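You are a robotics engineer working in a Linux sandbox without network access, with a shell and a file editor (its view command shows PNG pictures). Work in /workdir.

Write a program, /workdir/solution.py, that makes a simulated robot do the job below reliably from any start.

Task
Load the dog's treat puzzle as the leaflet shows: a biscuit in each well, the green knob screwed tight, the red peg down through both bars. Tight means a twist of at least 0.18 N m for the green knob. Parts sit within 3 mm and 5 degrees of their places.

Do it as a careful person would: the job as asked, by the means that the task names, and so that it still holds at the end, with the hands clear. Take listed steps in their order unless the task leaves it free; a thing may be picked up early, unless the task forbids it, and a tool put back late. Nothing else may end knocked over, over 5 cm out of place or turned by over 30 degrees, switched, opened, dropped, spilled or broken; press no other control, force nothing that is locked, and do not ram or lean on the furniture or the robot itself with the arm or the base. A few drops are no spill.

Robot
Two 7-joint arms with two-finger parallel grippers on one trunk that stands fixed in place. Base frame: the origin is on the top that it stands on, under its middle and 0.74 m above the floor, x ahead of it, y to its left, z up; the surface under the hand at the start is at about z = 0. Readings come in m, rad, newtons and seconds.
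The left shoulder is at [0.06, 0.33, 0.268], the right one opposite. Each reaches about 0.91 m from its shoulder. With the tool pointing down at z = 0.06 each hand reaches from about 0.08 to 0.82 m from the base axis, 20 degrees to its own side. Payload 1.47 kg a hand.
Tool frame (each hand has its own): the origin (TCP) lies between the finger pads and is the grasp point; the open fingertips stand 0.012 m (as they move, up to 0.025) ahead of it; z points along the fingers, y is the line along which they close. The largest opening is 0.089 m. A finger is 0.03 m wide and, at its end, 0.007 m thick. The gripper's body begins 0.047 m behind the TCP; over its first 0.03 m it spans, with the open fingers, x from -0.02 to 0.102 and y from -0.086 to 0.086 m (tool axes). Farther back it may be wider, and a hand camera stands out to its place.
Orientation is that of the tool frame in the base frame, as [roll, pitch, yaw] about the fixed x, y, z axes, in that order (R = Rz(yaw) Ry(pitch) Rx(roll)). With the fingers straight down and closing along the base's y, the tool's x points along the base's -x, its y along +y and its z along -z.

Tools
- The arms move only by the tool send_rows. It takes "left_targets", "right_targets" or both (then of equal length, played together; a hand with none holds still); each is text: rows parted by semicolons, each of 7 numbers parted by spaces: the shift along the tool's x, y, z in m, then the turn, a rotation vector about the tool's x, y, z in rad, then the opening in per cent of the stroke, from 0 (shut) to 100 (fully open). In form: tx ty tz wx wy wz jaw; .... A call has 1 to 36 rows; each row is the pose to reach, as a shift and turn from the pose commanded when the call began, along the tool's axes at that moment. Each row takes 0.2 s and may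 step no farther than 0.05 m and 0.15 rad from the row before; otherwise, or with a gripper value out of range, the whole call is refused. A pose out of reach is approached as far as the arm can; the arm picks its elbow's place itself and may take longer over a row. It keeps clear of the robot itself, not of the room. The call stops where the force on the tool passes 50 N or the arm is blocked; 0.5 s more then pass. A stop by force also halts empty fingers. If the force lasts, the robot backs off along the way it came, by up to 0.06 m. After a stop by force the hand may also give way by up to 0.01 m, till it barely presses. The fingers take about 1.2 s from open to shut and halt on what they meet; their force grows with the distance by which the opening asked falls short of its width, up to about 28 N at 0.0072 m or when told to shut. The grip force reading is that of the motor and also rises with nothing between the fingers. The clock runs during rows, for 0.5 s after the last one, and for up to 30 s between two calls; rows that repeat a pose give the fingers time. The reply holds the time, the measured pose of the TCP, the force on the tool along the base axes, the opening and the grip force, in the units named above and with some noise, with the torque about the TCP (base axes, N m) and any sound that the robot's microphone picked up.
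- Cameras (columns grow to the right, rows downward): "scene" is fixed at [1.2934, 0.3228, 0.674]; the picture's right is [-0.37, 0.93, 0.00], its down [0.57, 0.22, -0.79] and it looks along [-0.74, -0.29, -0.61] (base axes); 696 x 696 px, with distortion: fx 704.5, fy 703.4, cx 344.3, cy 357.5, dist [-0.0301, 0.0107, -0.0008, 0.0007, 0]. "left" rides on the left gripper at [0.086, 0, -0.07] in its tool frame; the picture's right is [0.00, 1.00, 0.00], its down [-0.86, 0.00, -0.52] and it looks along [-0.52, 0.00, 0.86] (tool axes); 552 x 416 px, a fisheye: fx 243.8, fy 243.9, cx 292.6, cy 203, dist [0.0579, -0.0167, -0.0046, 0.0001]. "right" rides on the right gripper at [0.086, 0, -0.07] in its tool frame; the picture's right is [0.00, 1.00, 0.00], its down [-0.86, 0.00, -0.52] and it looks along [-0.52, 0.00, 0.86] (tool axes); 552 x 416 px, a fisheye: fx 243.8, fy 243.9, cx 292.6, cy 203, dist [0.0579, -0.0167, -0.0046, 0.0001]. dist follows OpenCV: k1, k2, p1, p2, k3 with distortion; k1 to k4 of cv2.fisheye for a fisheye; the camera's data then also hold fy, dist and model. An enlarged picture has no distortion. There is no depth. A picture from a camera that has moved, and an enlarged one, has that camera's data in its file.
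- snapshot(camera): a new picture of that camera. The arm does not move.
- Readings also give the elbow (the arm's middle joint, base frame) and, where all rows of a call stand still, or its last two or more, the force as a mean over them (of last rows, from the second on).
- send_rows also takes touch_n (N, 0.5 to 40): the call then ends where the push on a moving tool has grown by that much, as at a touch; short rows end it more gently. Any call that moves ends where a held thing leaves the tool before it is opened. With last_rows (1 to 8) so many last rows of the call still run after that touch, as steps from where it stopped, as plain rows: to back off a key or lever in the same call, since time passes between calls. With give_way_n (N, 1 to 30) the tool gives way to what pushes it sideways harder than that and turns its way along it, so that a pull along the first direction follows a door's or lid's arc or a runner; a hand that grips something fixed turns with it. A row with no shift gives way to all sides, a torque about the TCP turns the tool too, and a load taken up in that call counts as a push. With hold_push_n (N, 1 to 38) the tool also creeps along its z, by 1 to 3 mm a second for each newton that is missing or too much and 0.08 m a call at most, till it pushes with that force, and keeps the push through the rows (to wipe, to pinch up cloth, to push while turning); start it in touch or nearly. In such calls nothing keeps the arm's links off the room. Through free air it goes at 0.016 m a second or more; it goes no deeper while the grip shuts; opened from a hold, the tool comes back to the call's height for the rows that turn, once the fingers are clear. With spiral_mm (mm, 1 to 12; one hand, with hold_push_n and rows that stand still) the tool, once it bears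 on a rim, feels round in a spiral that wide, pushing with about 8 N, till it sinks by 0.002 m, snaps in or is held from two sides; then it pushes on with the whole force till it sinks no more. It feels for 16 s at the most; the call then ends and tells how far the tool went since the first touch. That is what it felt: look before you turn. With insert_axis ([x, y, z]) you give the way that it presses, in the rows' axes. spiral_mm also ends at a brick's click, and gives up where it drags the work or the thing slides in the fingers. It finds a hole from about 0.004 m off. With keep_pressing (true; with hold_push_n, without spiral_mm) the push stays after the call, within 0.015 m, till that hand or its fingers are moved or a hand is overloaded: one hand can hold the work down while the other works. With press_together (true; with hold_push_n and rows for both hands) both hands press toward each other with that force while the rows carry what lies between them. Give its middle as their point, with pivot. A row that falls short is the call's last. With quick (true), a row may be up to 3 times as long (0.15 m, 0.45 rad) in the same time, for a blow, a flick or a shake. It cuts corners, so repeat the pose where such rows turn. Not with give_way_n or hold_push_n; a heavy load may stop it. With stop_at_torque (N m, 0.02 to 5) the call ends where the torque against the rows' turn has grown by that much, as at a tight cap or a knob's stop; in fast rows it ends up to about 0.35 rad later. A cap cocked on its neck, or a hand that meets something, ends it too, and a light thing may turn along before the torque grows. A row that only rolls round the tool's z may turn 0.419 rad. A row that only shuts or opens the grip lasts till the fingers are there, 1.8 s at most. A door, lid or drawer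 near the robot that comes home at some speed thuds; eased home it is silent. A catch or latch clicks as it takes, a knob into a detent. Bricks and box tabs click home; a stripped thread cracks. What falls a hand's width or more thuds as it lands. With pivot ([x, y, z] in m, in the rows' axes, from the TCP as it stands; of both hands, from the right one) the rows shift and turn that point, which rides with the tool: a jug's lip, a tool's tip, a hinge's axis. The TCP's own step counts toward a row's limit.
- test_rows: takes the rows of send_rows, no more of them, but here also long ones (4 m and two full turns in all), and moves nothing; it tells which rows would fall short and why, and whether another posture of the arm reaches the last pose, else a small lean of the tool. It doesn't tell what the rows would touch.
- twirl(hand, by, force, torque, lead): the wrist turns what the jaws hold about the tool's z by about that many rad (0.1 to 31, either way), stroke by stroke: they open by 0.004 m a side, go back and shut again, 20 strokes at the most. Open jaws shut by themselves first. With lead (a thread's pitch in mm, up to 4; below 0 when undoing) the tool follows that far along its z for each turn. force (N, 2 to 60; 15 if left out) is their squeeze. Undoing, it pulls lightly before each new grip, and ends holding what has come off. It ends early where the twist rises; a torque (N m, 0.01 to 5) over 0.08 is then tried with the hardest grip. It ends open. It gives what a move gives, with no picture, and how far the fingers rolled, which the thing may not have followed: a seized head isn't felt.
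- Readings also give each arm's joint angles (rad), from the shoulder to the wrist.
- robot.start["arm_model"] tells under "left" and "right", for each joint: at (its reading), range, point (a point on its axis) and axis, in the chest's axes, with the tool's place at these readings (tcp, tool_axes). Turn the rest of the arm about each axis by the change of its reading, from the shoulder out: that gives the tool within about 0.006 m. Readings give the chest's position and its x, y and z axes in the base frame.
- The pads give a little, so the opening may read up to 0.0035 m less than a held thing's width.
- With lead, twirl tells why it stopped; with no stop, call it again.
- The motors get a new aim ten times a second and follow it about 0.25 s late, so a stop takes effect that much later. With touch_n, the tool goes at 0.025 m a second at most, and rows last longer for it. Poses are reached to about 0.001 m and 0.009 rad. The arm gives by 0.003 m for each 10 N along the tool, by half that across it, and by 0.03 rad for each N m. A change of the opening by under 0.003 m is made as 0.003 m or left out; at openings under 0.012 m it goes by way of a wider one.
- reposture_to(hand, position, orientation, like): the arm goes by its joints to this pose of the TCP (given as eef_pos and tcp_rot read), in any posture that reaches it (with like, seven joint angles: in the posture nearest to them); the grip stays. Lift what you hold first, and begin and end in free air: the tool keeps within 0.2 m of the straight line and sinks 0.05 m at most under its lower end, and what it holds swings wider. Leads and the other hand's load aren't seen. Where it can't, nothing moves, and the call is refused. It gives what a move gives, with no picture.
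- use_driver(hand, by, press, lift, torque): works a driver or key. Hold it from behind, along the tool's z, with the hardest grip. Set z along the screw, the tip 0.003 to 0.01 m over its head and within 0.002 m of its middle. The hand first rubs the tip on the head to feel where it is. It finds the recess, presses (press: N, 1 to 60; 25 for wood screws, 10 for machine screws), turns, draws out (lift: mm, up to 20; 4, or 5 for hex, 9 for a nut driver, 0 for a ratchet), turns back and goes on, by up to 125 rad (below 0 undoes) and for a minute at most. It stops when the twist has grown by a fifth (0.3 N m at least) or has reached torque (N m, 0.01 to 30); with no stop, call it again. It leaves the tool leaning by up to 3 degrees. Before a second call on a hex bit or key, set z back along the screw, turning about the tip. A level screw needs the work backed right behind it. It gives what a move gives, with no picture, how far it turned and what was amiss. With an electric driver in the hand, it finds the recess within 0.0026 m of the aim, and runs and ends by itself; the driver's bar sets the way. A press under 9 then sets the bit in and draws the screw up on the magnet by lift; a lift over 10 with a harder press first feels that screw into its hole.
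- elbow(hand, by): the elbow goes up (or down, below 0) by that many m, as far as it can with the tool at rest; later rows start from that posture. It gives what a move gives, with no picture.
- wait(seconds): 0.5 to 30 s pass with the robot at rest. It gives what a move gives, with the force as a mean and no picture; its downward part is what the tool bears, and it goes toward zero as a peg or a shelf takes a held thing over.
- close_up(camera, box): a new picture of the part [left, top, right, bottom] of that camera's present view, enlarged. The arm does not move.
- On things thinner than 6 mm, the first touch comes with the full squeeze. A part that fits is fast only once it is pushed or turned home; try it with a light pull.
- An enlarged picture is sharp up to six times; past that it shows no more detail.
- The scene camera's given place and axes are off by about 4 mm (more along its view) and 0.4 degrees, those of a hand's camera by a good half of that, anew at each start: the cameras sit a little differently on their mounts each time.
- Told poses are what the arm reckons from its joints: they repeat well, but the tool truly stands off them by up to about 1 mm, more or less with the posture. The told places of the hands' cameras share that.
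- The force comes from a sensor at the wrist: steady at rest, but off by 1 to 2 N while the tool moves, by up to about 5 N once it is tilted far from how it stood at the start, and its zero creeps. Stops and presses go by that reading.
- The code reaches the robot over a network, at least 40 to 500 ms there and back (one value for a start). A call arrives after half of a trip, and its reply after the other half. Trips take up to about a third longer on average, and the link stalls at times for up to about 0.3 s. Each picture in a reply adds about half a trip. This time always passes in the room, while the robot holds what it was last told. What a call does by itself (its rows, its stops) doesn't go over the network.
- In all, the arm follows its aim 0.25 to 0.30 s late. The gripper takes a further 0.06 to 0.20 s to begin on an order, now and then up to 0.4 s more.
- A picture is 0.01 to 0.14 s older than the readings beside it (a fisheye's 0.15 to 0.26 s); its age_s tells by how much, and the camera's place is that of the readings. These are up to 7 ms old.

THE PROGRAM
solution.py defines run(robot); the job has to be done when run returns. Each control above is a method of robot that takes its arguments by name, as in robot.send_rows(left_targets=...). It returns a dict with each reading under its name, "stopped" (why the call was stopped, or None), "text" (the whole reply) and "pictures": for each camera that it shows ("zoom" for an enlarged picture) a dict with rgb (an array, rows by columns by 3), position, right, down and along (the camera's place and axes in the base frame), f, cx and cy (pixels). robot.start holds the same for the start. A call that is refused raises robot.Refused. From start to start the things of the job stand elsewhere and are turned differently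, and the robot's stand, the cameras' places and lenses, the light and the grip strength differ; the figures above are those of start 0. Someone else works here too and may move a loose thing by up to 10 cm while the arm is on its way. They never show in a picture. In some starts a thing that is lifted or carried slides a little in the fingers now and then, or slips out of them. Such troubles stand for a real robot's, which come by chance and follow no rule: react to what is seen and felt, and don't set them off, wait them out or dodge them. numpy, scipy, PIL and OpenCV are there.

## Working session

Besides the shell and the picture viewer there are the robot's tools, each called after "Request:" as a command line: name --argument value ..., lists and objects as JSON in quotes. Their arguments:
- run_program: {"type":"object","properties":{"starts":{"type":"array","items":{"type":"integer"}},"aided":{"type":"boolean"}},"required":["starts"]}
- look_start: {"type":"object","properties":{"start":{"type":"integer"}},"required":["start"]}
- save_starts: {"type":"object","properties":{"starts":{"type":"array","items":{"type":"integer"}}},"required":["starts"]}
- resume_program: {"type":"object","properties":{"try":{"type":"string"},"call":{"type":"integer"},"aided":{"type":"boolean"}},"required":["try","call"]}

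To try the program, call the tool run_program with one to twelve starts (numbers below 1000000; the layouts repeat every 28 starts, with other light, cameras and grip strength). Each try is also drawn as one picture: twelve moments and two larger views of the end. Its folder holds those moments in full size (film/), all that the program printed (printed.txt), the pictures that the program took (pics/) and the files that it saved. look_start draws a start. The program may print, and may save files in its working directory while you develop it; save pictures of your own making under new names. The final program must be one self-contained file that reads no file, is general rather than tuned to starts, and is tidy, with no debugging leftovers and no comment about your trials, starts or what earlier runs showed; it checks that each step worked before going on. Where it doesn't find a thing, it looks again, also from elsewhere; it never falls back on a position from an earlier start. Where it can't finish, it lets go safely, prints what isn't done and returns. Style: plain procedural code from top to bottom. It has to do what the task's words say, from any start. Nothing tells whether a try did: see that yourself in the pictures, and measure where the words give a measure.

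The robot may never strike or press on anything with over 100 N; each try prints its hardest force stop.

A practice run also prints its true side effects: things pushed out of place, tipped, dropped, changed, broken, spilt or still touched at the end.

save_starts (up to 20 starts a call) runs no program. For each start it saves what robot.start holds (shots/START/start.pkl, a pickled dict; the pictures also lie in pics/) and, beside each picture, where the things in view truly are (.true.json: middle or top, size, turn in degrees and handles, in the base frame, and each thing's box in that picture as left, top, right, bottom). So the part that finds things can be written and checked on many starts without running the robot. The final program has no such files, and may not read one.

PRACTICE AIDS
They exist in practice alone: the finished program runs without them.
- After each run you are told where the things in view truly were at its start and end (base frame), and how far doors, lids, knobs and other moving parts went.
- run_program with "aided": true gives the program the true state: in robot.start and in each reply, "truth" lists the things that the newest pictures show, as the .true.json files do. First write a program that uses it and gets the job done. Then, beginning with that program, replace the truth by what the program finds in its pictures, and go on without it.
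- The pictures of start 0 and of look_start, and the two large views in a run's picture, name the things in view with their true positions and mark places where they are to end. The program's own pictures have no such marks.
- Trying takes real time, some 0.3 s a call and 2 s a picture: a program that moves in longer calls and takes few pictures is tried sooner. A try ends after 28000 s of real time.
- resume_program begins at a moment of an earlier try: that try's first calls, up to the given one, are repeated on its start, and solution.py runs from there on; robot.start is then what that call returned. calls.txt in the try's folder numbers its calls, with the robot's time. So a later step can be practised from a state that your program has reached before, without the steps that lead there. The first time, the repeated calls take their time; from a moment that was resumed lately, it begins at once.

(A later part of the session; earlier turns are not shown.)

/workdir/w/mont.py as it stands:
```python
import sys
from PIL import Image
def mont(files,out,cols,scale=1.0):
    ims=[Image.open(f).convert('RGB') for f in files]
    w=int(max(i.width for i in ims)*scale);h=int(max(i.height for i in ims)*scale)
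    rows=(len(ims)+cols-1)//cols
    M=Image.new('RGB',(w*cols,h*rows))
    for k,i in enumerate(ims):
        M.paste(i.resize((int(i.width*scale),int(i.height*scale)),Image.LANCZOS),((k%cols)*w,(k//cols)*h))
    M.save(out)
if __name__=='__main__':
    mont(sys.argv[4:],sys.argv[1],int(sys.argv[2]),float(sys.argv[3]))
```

Request:
run_program --starts '[2]' --aided true

```text
start 2: the program ran to its end; ended at 16 s after 18 calls; force stops 0; side effects: none; picture: runs/006_start2/film.png
truly, at the start (base frame, m): treat puzzle base middle [0.587, -0.009, 0.042], turned -178.0 degrees; blue bar middle [0.855, 0.065, 0.024], turned 180.0 degrees; yellow bar middle [0.855, -0.025, 0.02], turned 180.0 degrees; dog biscuit middle [0.37, 0.08, 0.013], turned 180.0 degrees; dog biscuit middle [0.246, -0.125, 0.007], turned 7.0 degrees; dog biscuit middle [0.123, 0.029, 0.007], turned 6.0 degrees; dog biscuit middle [0.37, 0.02, 0.013], turned 180.0 degrees; red peg middle [0.269, -0.056, 0.039], turned 122.0 degrees; green knob middle [0.345, -0.04, 0.019], turned 180.0 degrees; coffee maker water tank middle [0.552, -0.49, 0.277], turned 90.0 degrees; treat puzzle leaflet middle [0.632, -0.264, 0.133], turned 179.0 degrees; biscuit board middle [0.31, 0.02, 0.014], turned 180.0 degrees; capsule coffee maker cord middle [0.44, -0.543, 0.189]; capsule coffee maker middle [0.65, -0.49, 0.285], turned 90.0 degrees; coffee maker lid middle [0.721, -0.49, 0.399], turned to -0.0 degrees (shut 0.0, open 85.0)
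truly, at the end (base frame, m): treat puzzle base middle [0.587, -0.009, 0.042], turned -178.0 degrees; blue bar middle [0.855, 0.065, 0.024], turned 180.0 degrees; yellow bar middle [0.855, -0.025, 0.02], turned 180.0 degrees; dog biscuit middle [0.37, 0.08, 0.013], turned 180.0 degrees; dog biscuit middle [0.246, -0.125, 0.007], turned 7.0 degrees; dog biscuit middle [0.123, 0.029, 0.007], turned 6.0 degrees; dog biscuit middle [0.37, 0.02, 0.013], turned 180.0 degrees; red peg middle [0.269, -0.056, 0.039], turned 122.0 degrees; green knob middle [0.345, -0.04, 0.019], turned 180.0 degrees; treat puzzle leaflet middle [0.632, -0.264, 0.133], turned 179.0 degrees; biscuit board middle [0.31, 0.02, 0.014], turned 180.0 degrees; bar board middle [0.855, 0.02, 0.007], turned 180.0 degrees; capsule coffee maker cord middle [0.44, -0.543, 0.189]; coffee maker water tank middle [0.552, -0.49, 0.277], turned 90.0 degrees
truly, parts that move: coffee maker lid turns from 0 (shut) to 85 (open) degrees: -0 at the start, -0 to -0 on the way, -0 at the end
 1.412, 0.082, 1.251, -2.618] F [0.3, 0.3, 0.0] gap 0.0888 0.0 stop None
5.055904865264893
taken dict_keys(['stopped', 'text', 'taken', 'truth', 'pictures'])
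{'position': array([0.4849, 0.0007, 0.2917]), 'right': array([2.8e-03, 1.0e+00, 9.0e-04]), 'down': array([ 0.8569, -0.0028,  0.5155]), 'along': array([ 5.155e-01, -6.000e-04, -8.569e-01]), 'f': 243.8, 'cx': 292.6, 'cy': 203.0, 'fy': 243.9, 'dist': array([ 0.0579, -0.0167, -0.0046,  0.0001]), 'model': 'fisheye', 'age_s': 0.192}
6.224242925643921
[284.17392986 161.60236157] 1.62 times; it has an f, cx and cy of its own {'position': array([0.4848, 0.0006, 0.2917]), 'right': array([2.9e-03, 1.0e+00, 9.0e-04]), 'down': array([ 0.8569, -0.0029,  0.5155]), 'along': array([ 5.155e-01, -7.000e-04, -8.569e-01]), 'f': 395.6, 'cx': 298.6, 'cy': 379.0, 'age_s': 0.182}
[284.17392986 161.60236157] 5.23 times; it has an f, cx and cy of its own {'position': array([0.4848, 0.0006, 0.2917]), 'right': array([0.003, 1.   , 0.001]), 'down': array([ 0.857 , -0.003 ,  0.5154]), 'along': array([ 5.155e-01, -7.000e-04, -8.570e-01]), 'f': 1274.8, 'cx': 324.5, 'cy': 509.1, 'age_s': 0.17}
[283.04275001  93.12347216] 7.53 times; it has an f, cx and cy of its own {'position': array([0.4848, 0.0006, 0.2917]), 'right': array([0.003, 1.   , 0.001]), 'down': array([ 0.857 , -0.003 ,  0.5154]), 'along': array([ 5.154e-01, -7.000e-04, -8.570e-01]), 'f': 1836.7, 'cx': 356.8, 'cy': 1173.0, 'age_s': 0.177}
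8.601681232452393
b t 9.4 [0.5703, 0.0019, 0.2204] [3.14, 0.005, 2.035] q [-0.161, 1.485, 2.025, 1.332, -1.595, 2.026, -3.061] F [-0.1, 0.7, -0.1] gap 0.0888 0.1 stop None
c t 11.0 [0.5699, 0.0001, 0.2193] [3.138, 0.003, 2.033] q [-0.155, 1.484, 2.019, 1.33, -1.595, 2.023, -3.061] F [0.0, 0.2, -0.2] gap 0.0888 0.0 stop None
c t 11.9 [0.5699, -0.0, 0.2193] [3.138, 0.003, 2.033] q [-0.155, 1.484, 2.019, 1.33, -1.595, 2.023, -3.061] F [0.0, 0.3, -0.2] gap 0.0888 0.0 stop None
d t 14.0 [0.5699, 0.0001, 0.2192] [3.138, 0.003, 2.033] q [-0.155, 1.484, 2.019, 1.33, -1.595, 2.023, -3.061] F [0.0, 0.2, -0.2] gap 0.0265 0.0 stop None
e t 15.8 [0.5699, 0.0001, 0.2192] [3.138, 0.003, 2.033] q [-0.155, 1.484, 2.019, 1.33, -1.595, 2.023, -3.061] F [0.0, 0.1, -0.3] gap 0.0664 0.0 stop None
left hand would fall short: row 2, 3 (row 2: joint 7 at its end (1 is at the shoulder); short by 0.169 m and 0.0 rad; another posture of the arm reaches the last pose) dict_keys(['stopped', 'text', 'left hand would fall short', 'truth', 'pictures'])
21.81037449836731
```

```bash
cd /workdir; ls runs/006_start2/pics/*.png; python3 w/mont.py w/m.png 3 1 $(ls runs/006_start2/pics/*.png | tail -n +4 | head -6); head -24 runs/006_start2/printed.txt
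```

```text
runs/006_start2/pics/000_left.png
runs/006_start2/pics/000_right.png
runs/006_start2/pics/000_scene.png
runs/006_start2/pics/005_left.png
runs/006_start2/pics/006_zoom.png
runs/006_start2/pics/007_zoom.png
runs/006_start2/pics/008_zoom.png
runs/006_start2/pics/013_left.png
runs/006_start2/pics/015_left.png
runs/006_start2/pics/016_scene.png
runs/006_start2/pics/018_left.png
runs/006_start2/pics/019_scene.png
clock: 1.0
left_eef_pos: [0.43, 0.1706, 0.2636]
left_tcp_rot: [-3.142, -0.002, 3.14]
left_contact_force: [0.0, 0.0, 0.0]
left_moment: [0.0, 0.0, 0.0]
left_finger_gap: 0.0888
left_gripper_force: 0.0
left_joint angles: [0.681, -0.251, -0.25, 2.19, -0.066, 1.197, -2.679]
left_elbow: [0.0501, 0.355, 0.5641]
right_eef_pos: [0.4063, -0.2209, 0.3719]
right_tcp_rot: [3.142, 0.004, -3.141]
right_contact_force: [-0.1, -0.3, 0.2]
right_moment: [0.04, -0.02, 0.0]
right_finger_gap: 0.0888
right_gripper_force: 0.2
right_joint angles: [1.375, -0.593, -0.749, 1.983, -0.393, 1.611, -2.44]
right_elbow: [0.069, -0.4661, 0.5319]
right joints allow a turn about the tool's z of: [5.934, -1.396]
chest position: [0.0002, 0.0, 0.268]
chest axes: [[1.0, 0.0, 0.0], [0.0, 1.0, 0.0], [0.0, 0.0, 1.0]] [] 0.9811873435974121
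park t 3.1 [0.2002, -0.3601, 0.4001] [3.14, 0.005, -3.141] q [1.049, -1.265, -0.312, 2.236, -0.356, 2.122, -2.384] F [-0.1, -0.1, 0.0] gap 0.0888 0.0 stop None
a t 5.7 [0.5705, 0.001, 0.2214] [-3.142, -0.002, 3.14] q [0.698, 0.487, -0.166, 1.412, 0.082, 1.251, -2.618] F [0.3, 0.3, 0.0] gap 0.0888 0.0 stop None
5.055904865264893
taken dict_keys(['stopped', 'text', 'taken', 'truth', 'pictures'])
```

View /workdir/w/m.png

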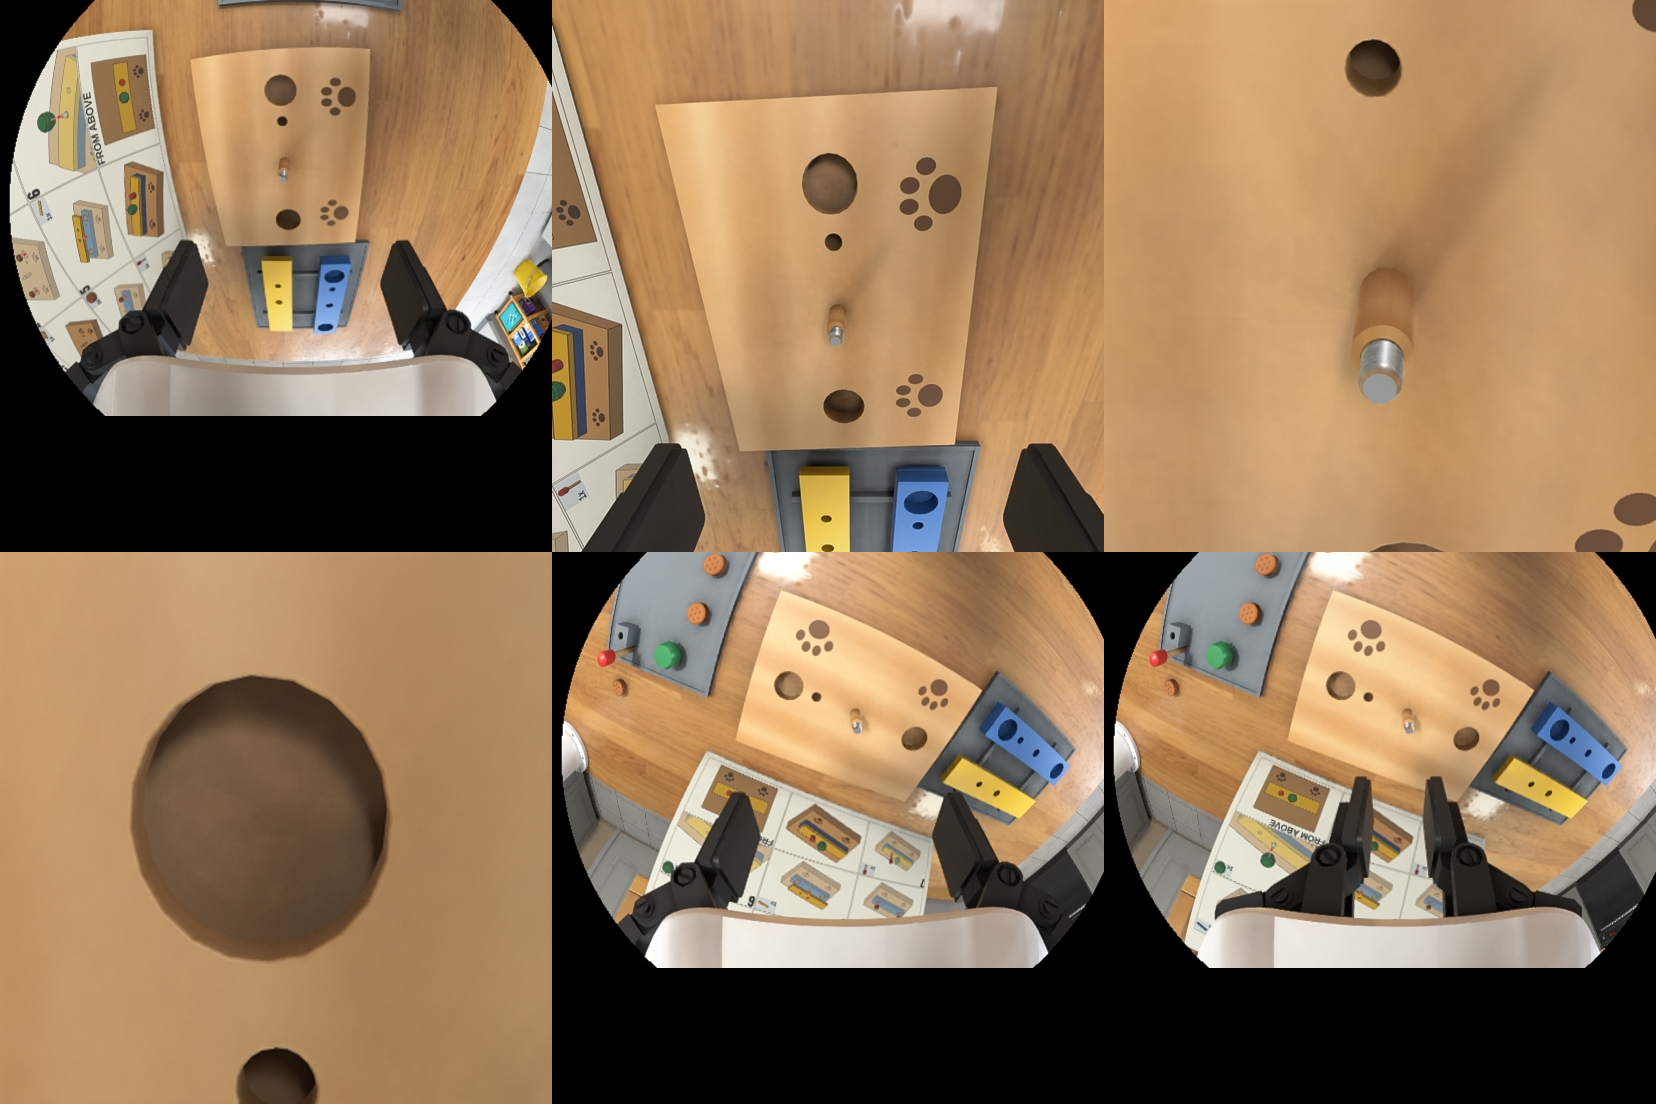

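```bash
cd /workdir; cat > w/lib0.py <<'E'
import time, pickle
import numpy as np
from scipy.spatial.transform import Rotation as Rot

def rv(w): return Rot.from_rotvec(w).as_matrix()
def tool(yaw=0.0, lean=0.0):
    """tool down; tool x (camera side) points along yaw; lean>0 tips the fingers toward the camera side (camera up)"""
    x=np.array([np.cos(yaw),np.sin(yaw),0]); z=np.array([0,0,-1.0])
    return np.column_stack([x,np.cross(z,x),z])@rv([0,lean,0])
S={}
def note(r):
    if 'left_eef_pos' in r: S['r']=r
    if 'arm_model' in r: S['m']=r['arm_model']; S['chest']=np.array(r['chest position'])
    return r
def pose(h='left'):
    r=S['r']; return np.array(r[h+'_eef_pos']),Rot.from_euler('xyz',r[h+'_tcp_rot']).as_matrix()
def fk(q,h='left'):
    m=S['m'][h]; R=np.eye(3); t=S['chest'].copy(); ax=[];pt=[]
    for i in range(7):
        a=np.array(m['axis'][i]); a=a/np.linalg.norm(a); c=np.array(m['point'][i])
        ax.append(R@a); pt.append(R@c+t)
        Q=rv(a*(q[i]-m['at'][i])); t=t+R@(c-Q@c); R=R@Q
    return R@m['tcp']+t, R@np.array(m['tool_axes']).T, np.array(ax), np.array(pt)
def ik(p,R,q,h='left',n=30):
    q=np.array(q,float)
    for _ in range(n):
        p0,R0,ax,pt=fk(q,h)
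        e=np.r_[p-p0,0.3*Rot.from_matrix(R@R0.T).as_rotvec()]
        if np.linalg.norm(e)<3e-4: break
        J=np.vstack([np.cross(ax,p0-pt).T,0.3*ax.T])
        dq=J.T@np.linalg.solve(J@J.T+1e-4*np.eye(6),e)
        q+=dq*min(1,0.3/np.abs(dq).max())
    return q,np.linalg.norm(e)
JAW={'left':100,'right':100}
def path(p0,R0,p,R,extra,step,rstep):
    D=R0.T@R
    z=D[:,2]; s=np.cross([0,0,1],z); a=np.arctan2(np.linalg.norm(s),z[2]); s=s/max(np.linalg.norm(s),1e-9)*a
    T=rv(-s)@D; tw=np.arctan2(T[1,0],T[0,0])
    if extra: tw-=np.sign(tw)*2*np.pi
    n=int(max(1,np.ceil(np.linalg.norm(p-p0)/step),np.ceil(np.hypot(tw,a)/rstep)))
    return [(p0+(p-p0)*k/n,R0@rv(s*k/n)@rv([0,0,tw*k/n])) for k in range(1,n+1)]
def move(robot,p=None,R=None,h='left',jaw=None,step=0.04,rstep=0.13,**kw):
    if jaw is not None: JAW[h]=jaw
    p0,R0=pose(h)
    p=p0 if p is None else np.array(p,float); R=R0 if R is None else R
    P=path(p0,R0,p,R,False,step,rstep)
    q=S['r'][h+'_joint angles']
    for a,b in P: q,e=ik(a,b,q,h)
    if abs(q[6])>3.0: P=path(p0,R0,p,R,True,step,rstep)
    while P:
        n=len(P) if len(P)<=22 else min(22,(len(P)+1)//2)
        rows=[list(R0.T@(a-p0))+list(Rot.from_matrix(R0.T@b).as_rotvec())+[JAW[h]] for a,b in P[:n]]
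        r=note(robot.send_rows(**{h+'_targets':';'.join(' '.join('%.5f'%v for v in row) for row in rows)},**kw))
        p0,R0=P[n-1]; P=P[n:]
        if r['stopped']: break
    return r
def show(tag,h='left'):
    r=S['r']; print(tag,'t',r['clock'],r[h+'_eef_pos'],r[h+'_tcp_rot'],'q',r[h+'_joint angles'],'F',r[h+'_contact_force'],'gap',r[h+'_finger_gap'],r[h+'_gripper_force'],'stop',r['stopped'])
def proj(p,P):
    d=np.array(P)-p['position']
    x,y,z=d@p['right'],d@p['down'],d@p['along']
    if p.get('model')=='fisheye':
        r=np.hypot(x,y);th=np.arctan2(r,z);k=p['dist']
        s=th*(1+k[0]*th**2+k[1]*th**4+k[2]*th**6+k[3]*th**8)/np.maximum(r,1e-9)
        return np.stack([p['cx']+p['f']*x*s,p['cy']+p['fy']*y*s],-1)
    return np.stack([p['cx']+p['f']*x/z,p['cy']+p['f']*y/z],-1)
def handcam(robot,h='left'):
    c=dict(robot.start['pictures'][h]); r=robot.start
    p0,R0=np.array(r[h+'_eef_pos']),Rot.from_euler('xyz',r[h+'_tcp_rot']).as_matrix()
    p,R=pose(h); Q=R@R0.T
    c['position']=p+Q@(c['position']-p0)
    for k in('right','down','along'): c[k]=Q@c[k]
    return c
LOG=[]
def zoom(robot,pts,cam='left',tag=''):
    c=handcam(robot,cam) if cam!='scene' else robot.start['pictures']['scene']
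    u=proj(c,np.array(pts)); H,W=c['rgb'].shape[:2]
    lo=np.clip(u.min(0),0,[W-8,H-8]); hi=np.clip(u.max(0),lo+8,[W,H])
    r=robot.close_up(camera=cam,box=[int(lo[0]),int(lo[1]),int(hi[0]),int(hi[1])])
    LOG.append(dict(tag=tag,pic=r['pictures']['zoom'],state={k:v for k,v in S['r'].items() if k not in('pictures','text')},truth=r.get('truth')))
    return r['pictures']['zoom']
def snap(robot,cam='left',tag=''):
    r=robot.snapshot(camera=cam)
    LOG.append(dict(tag=tag,pic=r['pictures'][cam],state={k:v for k,v in S['r'].items() if k not in('pictures','text')},truth=r.get('truth')))
    return r['pictures'][cam]
def square(c,hx,hy=None,hz=0):
    hy=hy or hx
    return [np.array(c)+[i*hx,j*hy,k*hz] for i in(-1,0,1) for j in(-1,0,1) for k in (-1,1)]
def park(robot):
    p,R=pose('right')
    move(robot,[p[0],p[1],0.40],h='right')
    move(robot,[0.2,-0.40,0.42],h='right')
    move(robot,[0.12,-0.58,0.42],tool(np.pi-0.8),h='right'); show('park','right')
def save(): pickle.dump(LOG,open('log.pkl','wb'))
E
cat w/lib0.py > solution.py; cat >> solution.py <<'E'
def run(robot):
    note(robot.start)
    park(robot)
    B=np.array([0.578,0.005,0.03])
    for yaw,lean,ht in ((np.pi,0,0.17),(4.0,0,0.17),(4.7,0,0.17),(5.5,0,0.17),(0,0,0.17),(0.8,0,0.17),(1.57,0,0.17),(2.2,0,0.17),(0,0,0.12),(0,0,0.26),(0,0.5,0.17),(-1.57,0.5,0.17),(1.57,0.5,0.17),(0,-0.3,0.2)):
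        R=tool(yaw,lean); d=R@[-0.516,0,0.857]; cam=B-d*(ht+0.04)/-d[2]
        p=cam-R@[0.086,0,-0.07]
        move(robot,p,R); move(robot,p,R); show('v'); print(np.round(fk(S['r']['left_joint angles'])[0]-pose()[0],4))
        zoom(robot,square(B,0.11,0.08),tag='base')
    B=np.array([0.845,0.02,0.03])
    for p,yaw,lean in(([0.72,0.05,0.2],0,0.6),([0.72,0.1,0.17],-0.4,0.9)):
        move(robot,p,tool(yaw,lean)); show('bars'); zoom(robot,square(B,0.13,0.1),tag='bars'); snap(robot,'scene')
    for p,yaw in (([0.33,0.0,0.2],0),([0.2,0.0,0.2],0),([0.17,-0.13,0.2],-0.5),([0.12,0.02,0.12],0)):
        move(robot,p,tool(yaw)); show('near'); snap(robot); snap(robot,'scene')
    save()
E
```

```text
(no output)
```

Request:
run_program --starts '[3]' --aided true

```text
start 3: the program ran to its end; ended at 79 s after 64 calls; force stops 0; side effects: none; picture: runs/007_start3/film.png
truly, at the start (base frame, m): treat puzzle base middle [0.57, 0.02, 0.042], turned 180.0 degrees; blue bar middle [0.838, 0.069, 0.024], turned 180.0 degrees; yellow bar middle [0.822, -0.021, 0.02], turned 176.0 degrees; dog biscuit middle [0.37, 0.08, 0.013], turned 180.0 degrees; dog biscuit middle [0.246, -0.178, 0.007], turned 47.0 degrees; dog biscuit middle [0.151, 0.195, 0.007], turned -34.0 degrees; dog biscuit middle [0.37, 0.02, 0.013], turned 180.0 degrees; red peg middle [0.284, 0.026, 0.014], turned 142.0 degrees; green knob middle [0.309, -0.044, 0.019], turned 94.0 degrees; treat puzzle leaflet middle [0.575, -0.242, 0.133], turned 175.0 degrees; coffee maker water tank middle [0.552, -0.49, 0.277], turned 90.0 degrees; biscuit board middle [0.31, 0.02, 0.014], turned 180.0 degrees; coffee maker brew button middle [0.625, -0.46, 0.372], slid to -0.0 (shut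 0.0, open 0.003); capsule coffee maker cord middle [0.44, -0.543, 0.189]; capsule coffee maker socket switch middle [0.398, -0.554, 0.309], turned to 9.0 degrees (shut -9.0, open 9.0); capsule coffee maker middle [0.65, -0.49, 0.285], turned 90.0 degrees
truly, at the end (base frame, m): treat puzzle base middle [0.584, 0.08, 0.042], turned 180.0 degrees; blue bar middle [0.838, 0.069, 0.024], turned 180.0 degrees; yellow bar middle [0.822, -0.021, 0.02], turned 176.0 degrees; dog biscuit middle [0.37, 0.08, 0.013], turned 180.0 degrees; dog biscuit middle [0.246, -0.178, 0.007], turned 47.0 degrees; dog biscuit middle [0.151, 0.195, 0.007], turned -34.0 degrees; dog biscuit middle [0.37, 0.02, 0.013], turned 180.0 degrees; red peg middle [0.284, 0.026, 0.014], turned 142.0 degrees; green knob middle [0.309, -0.044, 0.019], turned 94.0 degrees; biscuit board middle [0.31, 0.02, 0.014], turned 180.0 degrees; capsule coffee maker socket switch middle [0.398, -0.554, 0.309], turned to 9.0 degrees (shut -9.0, open 9.0); capsule coffee maker plug middle [0.406, -0.58, 0.275], turned 90.0 degrees; capsule coffee maker cord middle [0.44, -0.543, 0.189]
truly, parts that move: coffee maker brew button slides from 0 (shut) to 3 (open) mm: -0 at the start, -0 to -0 on the way, -0 at the end; capsule coffee maker socket switch turns from -9 (shut) to 9 (open) degrees: 9 at the start, 9 to 9 on the way, 9 at the end; coffee maker power button slides from 0 (shut) to 3 (open) mm: -0 at the start, -0 to -0 on the way, -0 at the end
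.1702] [3.142, 0.002, 0.799] q [1.192, 0.857, -1.079, 1.388, 0.756, 1.339, 0.892] F [0.1, 0.0, 0.2] gap 0.089 0.1 stop None
[-0.0004 -0.0004 -0.0005]
v t 29.2 [0.5778, 0.0456, 0.17] [-3.142, -0.003, 1.573] q [1.36, 0.867, -1.246, 1.548, 0.834, 1.339, 1.593] F [0.2, 0.1, 0.4] gap 0.089 0.2 stop None
[ 0.0001 -0.0003  0.0006]
v t 32.1 [0.5542, 0.0374, 0.1707] [-3.135, 0.0, 2.201] q [1.475, 0.911, -1.358, 1.621, 0.911, 1.375, 2.196] F [-0.1, 0.0, 0.0] gap 0.089 0.1 stop None
[0.0003 0.     0.0004]
v t 37.5 [0.588, 0.0059, 0.1206] [3.138, -0.002, 0.002] q [1.21, 0.845, -0.946, 1.473, 0.716, 1.189, 0.155] F [0.0, 0.0, 0.0] gap 0.089 0.1 stop None
[-0.0004 -0.001  -0.    ]
v t 41.1 [0.6622, 0.0042, 0.2439] [-3.135, -0.003, -0.001] q [0.637, 1.098, -0.766, 0.379, 0.672, 1.758, 0.368] F [0.2, 0.1, 0.1] gap 0.089 0.1 stop None
[-0.0005 -0.0003 -0.    ]
v t 44.5 [0.5448, 0.0049, 0.1375] [3.138, -0.499, 0.0] q [1.758, 0.66, -1.148, 2.096, 0.616, 0.421, 0.29] F [0.2, 0.2, 0.1] gap 0.089 0.2 stop None
[-0.0004 -0.0005  0.0001]
v t 49.1 [0.577, 0.0382, 0.1366] [-3.138, -0.499, -1.573] q [0.777, 0.445, -0.454, 1.843, 0.881, 0.899, -1.765] F [-0.1, 0.2, 0.2] gap 0.089 0.1 stop None
[0.0002 0.     0.0009]
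v t 57.0 [0.5771, -0.0279, 0.1366] [-3.139, -0.49, 1.564] q [1.094, 1.227, -1.07, 0.726, 0.534, 1.744, 2.011] F [0.1, 0.2, 0.2] gap 0.089 0.1 stop None
[0.0001 0.0003 0.0005]
v t 59.7 [0.5919, -0.0242, 0.1449] [-3.032, -0.435, 1.386] q [0.883, 1.279, -0.937, 0.407, 0.508, 1.866, 1.906] F [-0.1, -0.1, -0.1] gap 0.089 0.0 stop None
[0.0004 0.0008 0.0004]
bars t 63.3 [0.7203, 0.0497, 0.2008] [3.142, -0.598, 0.002] q [1.114, 0.735, -0.843, 1.587, 0.459, 0.504, 0.218] F [0.0, 0.2, -0.1] gap 0.089 0.1 stop None
bars t 66.3 [0.7196, 0.0979, 0.1695] [-3.14, -0.897, -0.401] q [0.068, 0.565, 0.415, 1.925, 0.613, -0.271, -0.754] F [0.3, 0.3, 0.0] gap 0.089 0.1 stop None
near t 70.7 [0.3304, 0.0034, 0.199] [3.14, -0.003, -0.005] q [1.667, -0.168, -0.759, 2.26, -0.138, 1.004, 0.984] F [0.3, 0.0, 0.0] gap 0.089 0.0 stop None
near t 72.8 [0.1998, 0.0004, 0.1993] [-3.14, -0.005, 0.005] q [1.714, -0.396, -0.504, 2.468, -0.225, 1.035, 1.363] F [0.0, -0.1, -0.3] gap 0.089 0.1 stop None
near t 75.7 [0.1699, -0.1297, 0.1997] [-3.141, 0.0, -0.505] q [1.833, 0.045, -0.503, 2.079, 0.024, 1.023, 0.813] F [0.0, 0.1, 0.2] gap 0.089 0.1 stop None
near t 78.8 [0.1191, 0.0195, 0.1206] [3.135, 0.003, 0.002] q [1.789, -0.393, -0.428, 2.735, -0.222, 0.773, 1.55] F [0.2, 0.0, 0.3] gap 0.089 0.1 stop None
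```

```bash
cd /workdir; ls runs/007_start3; python3 - <<'E'
import pickle
L=pickle.load(open('runs/007_start3/log.pkl','rb'))
for l in L:
    b=[t for t in l['truth'] if t['name']=='treat puzzle base'] if isinstance(l['truth'],list) else l['truth']
    print(l['tag'],l['state']['clock'],b[0]['centre'] if b else None, l['pic']['f'])
print(L[0]['state'].keys())
E
python3 w/mont.py w/m.png 6 0.5 $(ls runs/007_start3/pics/*zoom.png); python3 w/mont.py w/m2.png 4 0.65 $(ls runs/007_start3/pics/*{scene,left}.png | grep -v 000_)
```

```text
calls.txt
film
film.png
log.pkl
pics
printed.txt
solution.py
base 9.2 [0.57, 0.02, 0.042] 642.8
base 12.5 [0.57, 0.02, 0.042] 443.2
base 15.8 [0.57, 0.02, 0.042] 509.7
base 19.2 [0.57, 0.02, 0.042] 444.9
base 22.6 [0.57, 0.02, 0.042] 646.6
base 26.1 [0.57, 0.02, 0.042] 445.8
base 29.2 [0.57, 0.02, 0.042] 509.1
base 32.1 [0.57, 0.02, 0.042] 446.4
base 37.5 [0.584, 0.08, 0.042] 440.1
base 41.1 [0.584, 0.08, 0.042] 916.0
base 44.5 [0.584, 0.08, 0.042] 504.6
base 49.1 [0.584, 0.08, 0.042] 500.8
base 57.0 [0.584, 0.08, 0.042] 500.4
base 59.7 [0.584, 0.08, 0.042] 481.7
bars 63.3 [0.584, 0.08, 0.042] 566.3
 63.3 [0.584, 0.08, 0.042] 744.2
bars 66.3 [0.584, 0.08, 0.042] 491.9
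 66.3 [0.584, 0.08, 0.042] 744.2
 70.7 [0.584, 0.08, 0.042] 243.8
 70.7 [0.584, 0.08, 0.042] 744.2
 72.8 [0.584, 0.08, 0.042] 243.8
 72.8 [0.584, 0.08, 0.042] 744.2
 75.7 [0.584, 0.08, 0.042] 243.8
 75.7 [0.584, 0.08, 0.042] 744.2
 78.8 [0.584, 0.08, 0.042] 243.8
 78.8 [0.584, 0.08, 0.042] 744.2
dict_keys(['stopped', 'clock', 'left_eef_pos', 'left_tcp_rot', 'left_contact_force', 'left_moment', 'left_finger_gap', 'left_gripper_force', 'left_joint angles', 'left_elbow', 'right_eef_pos', 'right_tcp_rot', 'right_contact_force', 'right_moment', 'right_finger_gap', 'right_gripper_force', 'right_joint angles', 'right_elbow', "left joints allow a turn about the tool's z of", 'chest position', 'chest axes', 'truth'])
```

View /workdir/w/m.png

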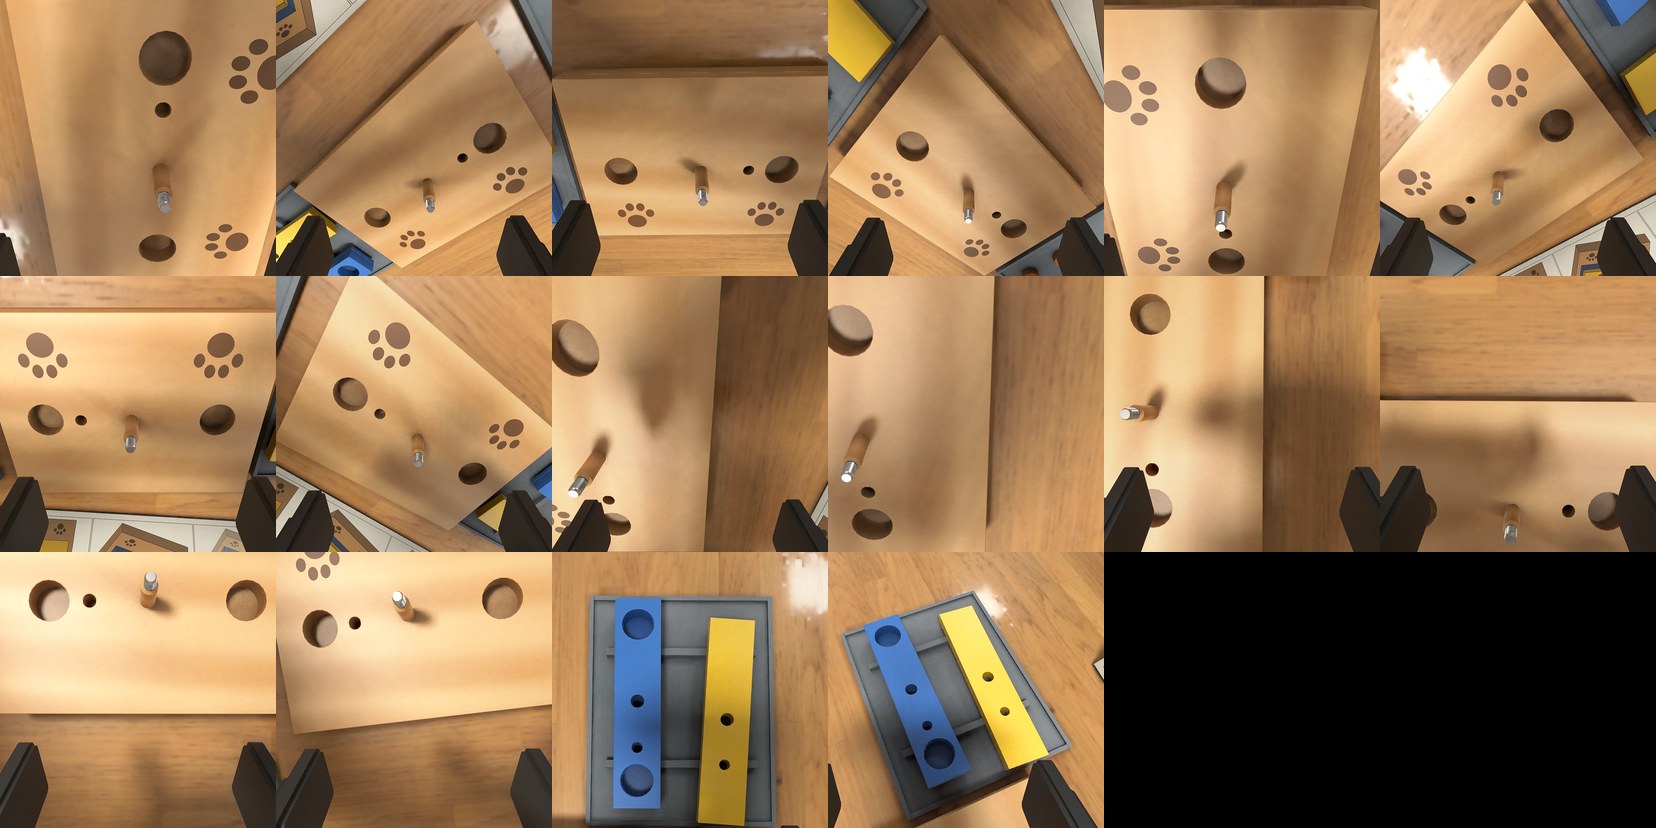

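View /workdir/w/m2.png

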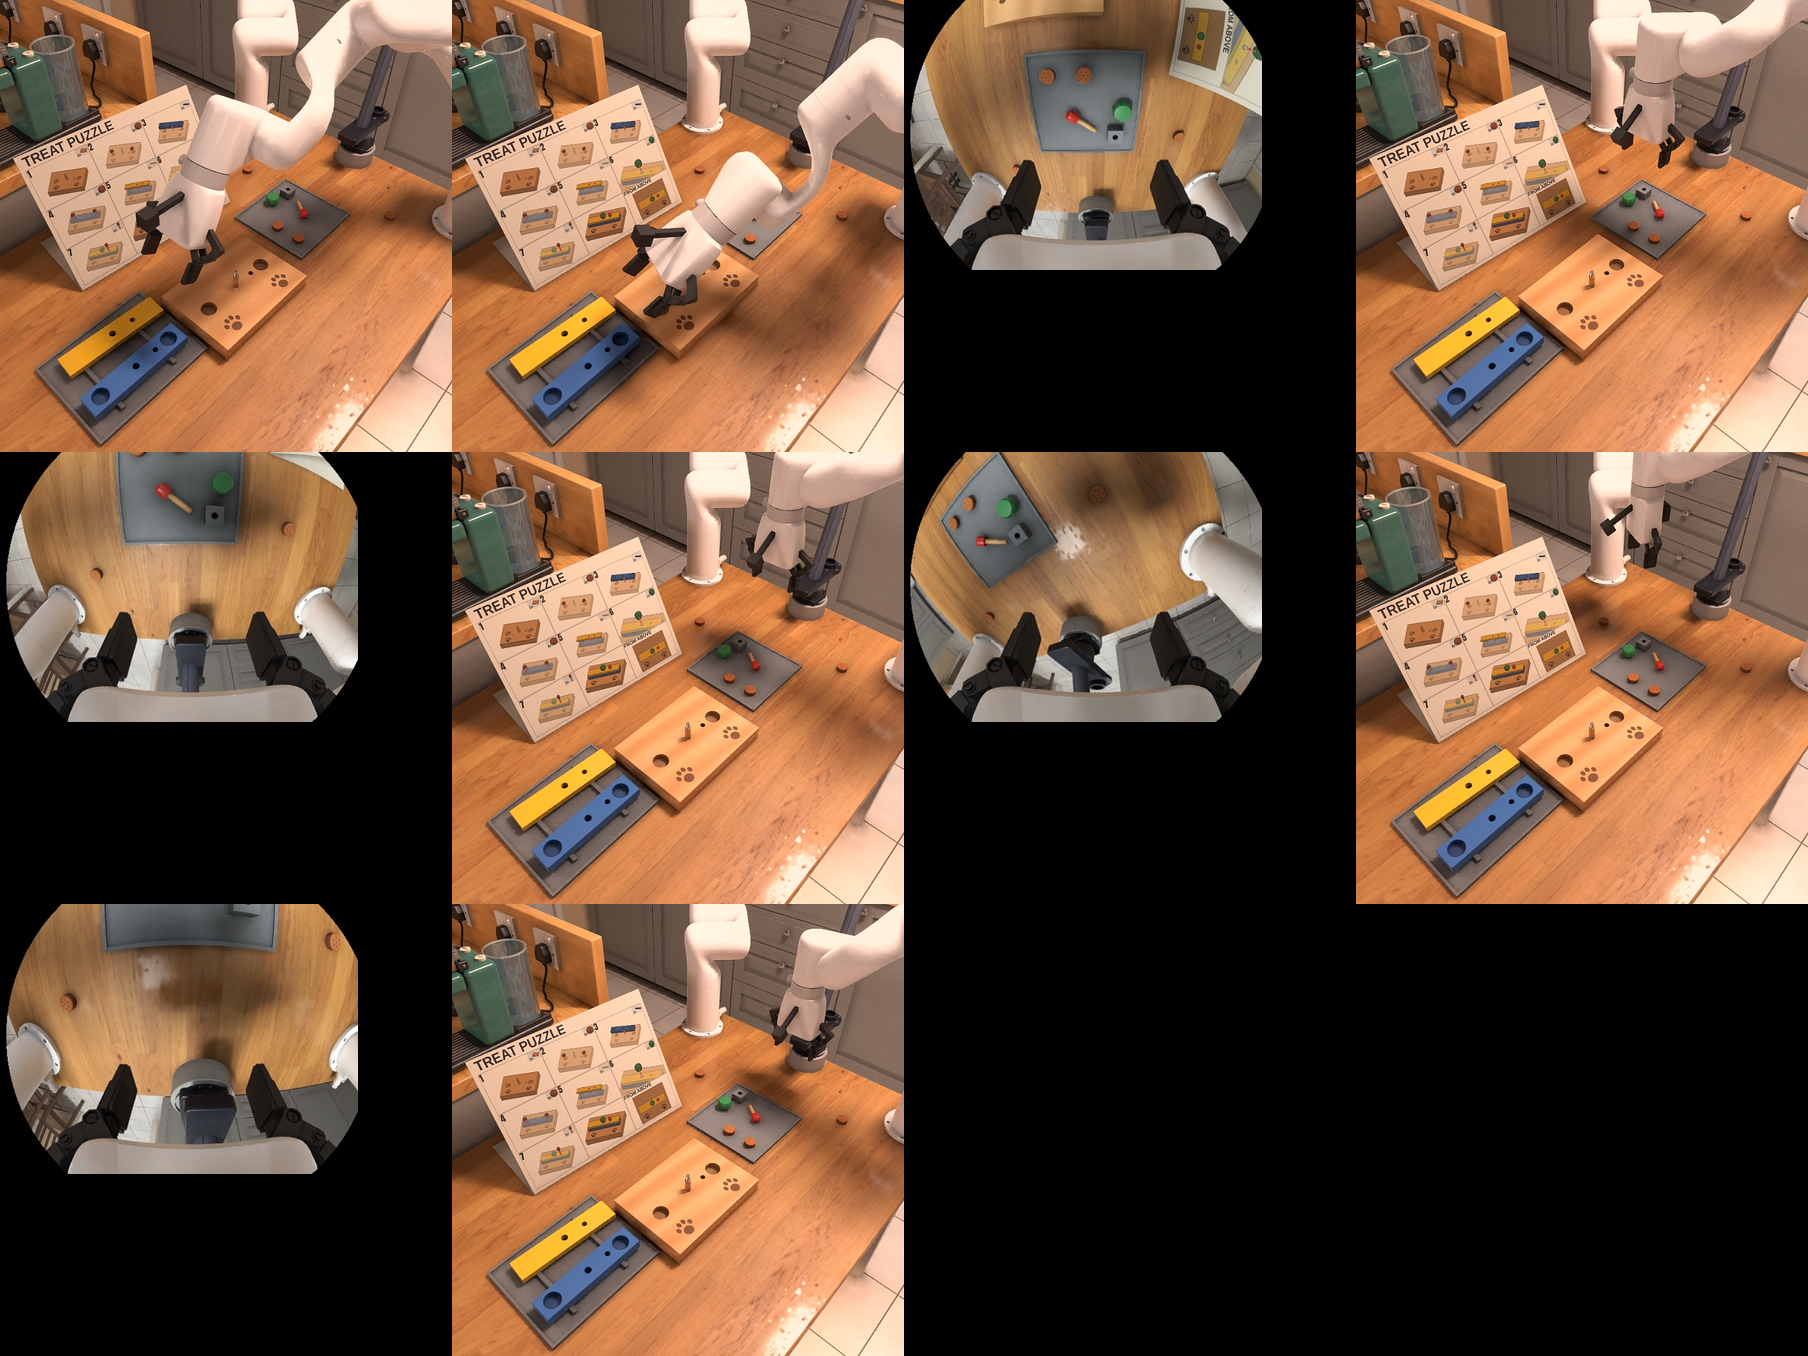

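```bash
cd /workdir; cat > w/v0.py <<'E'
import sys; sys.path.insert(0,'/workdir/w')
from lib0 import *
import cv2
def rect(pic,c,hx,hy,res,yaw=0):
    xs=np.arange(-hx,hx+1e-9,res); ys=np.arange(-hy,hy+1e-9,res)
    X,Y=np.meshgrid(xs,ys); P=np.stack([X*np.cos(yaw)-Y*np.sin(yaw),X*np.sin(yaw)+Y*np.cos(yaw),0*X],-1)+c
    u=proj(pic,P).astype(np.float32)
    return cv2.remap(pic['rgb'],u[...,0],u[...,1],cv2.INTER_LINEAR),P,u
def onplane(pic,u,z):
    u=np.asarray(u,float)
    d=pic['along']+((u[...,0:1]-pic['cx'])*pic['right']+(u[...,1:2]-pic['cy'])*pic['down'])/pic['f']
    return pic['position']+d*((z-pic['position'][2])/d[...,2:3])
E
python3 - <<'E'
import sys; sys.path.insert(0,'/workdir/w')
from v0 import *
from scipy.optimize import least_squares
L=pickle.load(open('runs/007_start3/log.pkl','rb'))[:8]
ims=[];obs=[]
for k,l in enumerate(L):
    im,P,u=rect(l['pic'],[0.57,0.02,0.035],0.13,0.1,0.0003)
    g=im[...,0].astype(np.float32)
    bg=cv2.morphologyEx(g,cv2.MORPH_CLOSE,np.ones((101,101),np.uint8))
    m=((g<0.75*bg)&(g>0)).astype(np.uint8)
    n,lab,st,ce=cv2.connectedComponentsWithStats(m)
    o=[]
    for i in range(1,n):
        A=st[i,4]*0.09
        if 30<A<400:
            x,y=ce[i]; p=np.array([-0.13+x*0.0003,-0.1+y*0.0003])
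            ys,xs=np.nonzero(lab==i); ev=np.sqrt(np.linalg.eigvalsh(np.cov(xs,ys)))*2*0.3
            if abs(np.pi*ev[0]*ev[1]/A-1)<0.02: o.append((p,ev)); cv2.circle(im,(int(x),int(y)),3,(0,255,0),-1)
    print(k,[(np.round(p*1000,1).tolist(),np.round(e,1).tolist()) for p,e in o] if k==6 else len(o))
    obs.append(o); ims.append(im)
from PIL import Image
Image.fromarray(np.vstack([np.hstack(ims[:4]),np.hstack(ims[4:])])).resize((1730,667)).save('w/m.png')
ref=np.array([p for p,e in obs[6]])
O=[]
for k,o in enumerate(obs):
    for p,e in o:
        j=np.argmin(np.linalg.norm(ref-p,axis=1))
        if np.linalg.norm(ref[j]-p)<0.007: O.append((k,j,proj(L[k]['pic'],np.r_[p+[0.57,0.02],0.035])))
def cam(pic,x):
    A=np.column_stack([pic['right'],pic['down'],pic['along']]); c=dict(pic); c['position']=pic['position']+A@x[:3]; A=A@rv(x[3:6]); c['right'],c['down'],c['along']=A.T; return c
def res(x):
    C=[cam(l['pic'],x) for l in L]; pts=x[7:].reshape(-1,2)
    return np.r_[np.concatenate([(onplane(C[k],u,x[6])[:2]-pts[j]-[0.57,0.02])*1000 for k,j,u in O]),x[:3]/0.003*0.2,x[3:6]/0.005*0.2]
s=least_squares(res,np.r_[np.zeros(6),0.035,ref.ravel()])
print(np.round(s.x[:7]*1000,2),np.std(s.fun)); print(np.round(s.x[7:].reshape(-1,2)*1000,2))
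r=s.fun[:-6].reshape(-1,2)
for k in range(8): print(k,np.round(r[[o[0]==k for o in O]].mean(0),2),np.round(r[[o[0]==k for o in O]].std(0),2))
E
```

```text
0 10
1 11
2 11
3 11
4 9
5 11
6 [([-45.3, -3.4], [5.5, 5.6]), ([-75.7, 43.0], [4.4, 5.7]), ([-64.2, 43.0], [4.4, 5.6]), ([66.8, 43.3], [4.5, 5.7]), ([78.2, 43.3], [4.4, 5.7]), ([-85.4, 51.9], [4.5, 5.6]), ([-54.5, 52.0], [4.5, 5.6]), ([57.1, 52.3], [4.5, 5.7]), ([87.9, 52.4], [4.5, 5.7]), ([-70.0, 64.0], [9.5, 10.6]), ([72.5, 64.3], [9.6, 10.6])]
7 12
[ -1.14  84.63  56.12 -14.44  16.74   9.99 197.95] 0.7399315228624127
[[ -2.11 -11.96]
 [ -7.83  -3.29]
 [ -5.7   -3.29]
 [ 18.82  -3.31]
 [ 20.98  -3.31]
 [ -9.22  -1.94]
 [ -3.87  -1.62]
 [ 17.46  -2.06]
 [ 22.82  -1.62]
 [ -6.71   0.65]
 [ 20.03   0.67]]
0 [-0.23  0.06] [0.17 0.17]
1 [nan nan] [nan nan]
2 [ 1.12 -0.71] [0.14 0.14]
3 [ 0.99 -1.2 ] [0.01 0.14]
4 [-0.63  0.01] [0.19 0.16]
5 [-0.04  0.18] [0.16 0.16]
6 [-0.09  0.1 ] [0.2  0.16]
7 [0.46 0.  ] [0.22 0.16]<stdin>:37: RuntimeWarning: Mean of empty slice.
numpy/_core/_methods.py:136: RuntimeWarning: invalid value encountered in divide
  ret = um.true_divide(
numpy/_core/_methods.py:222: RuntimeWarning: Degrees of freedom <= 0 for slice
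  ret = _var(a, axis=axis, dtype=dtype, out=out, ddof=ddof,
numpy/_core/_methods.py:180: RuntimeWarning: invalid value encountered in divide
  arrmean = um.true_divide(arrmean, div, out=arrmean,
numpy/_core/_methods.py:211: RuntimeWarning: invalid value encountered in divide
  ret = um.true_divide(
```

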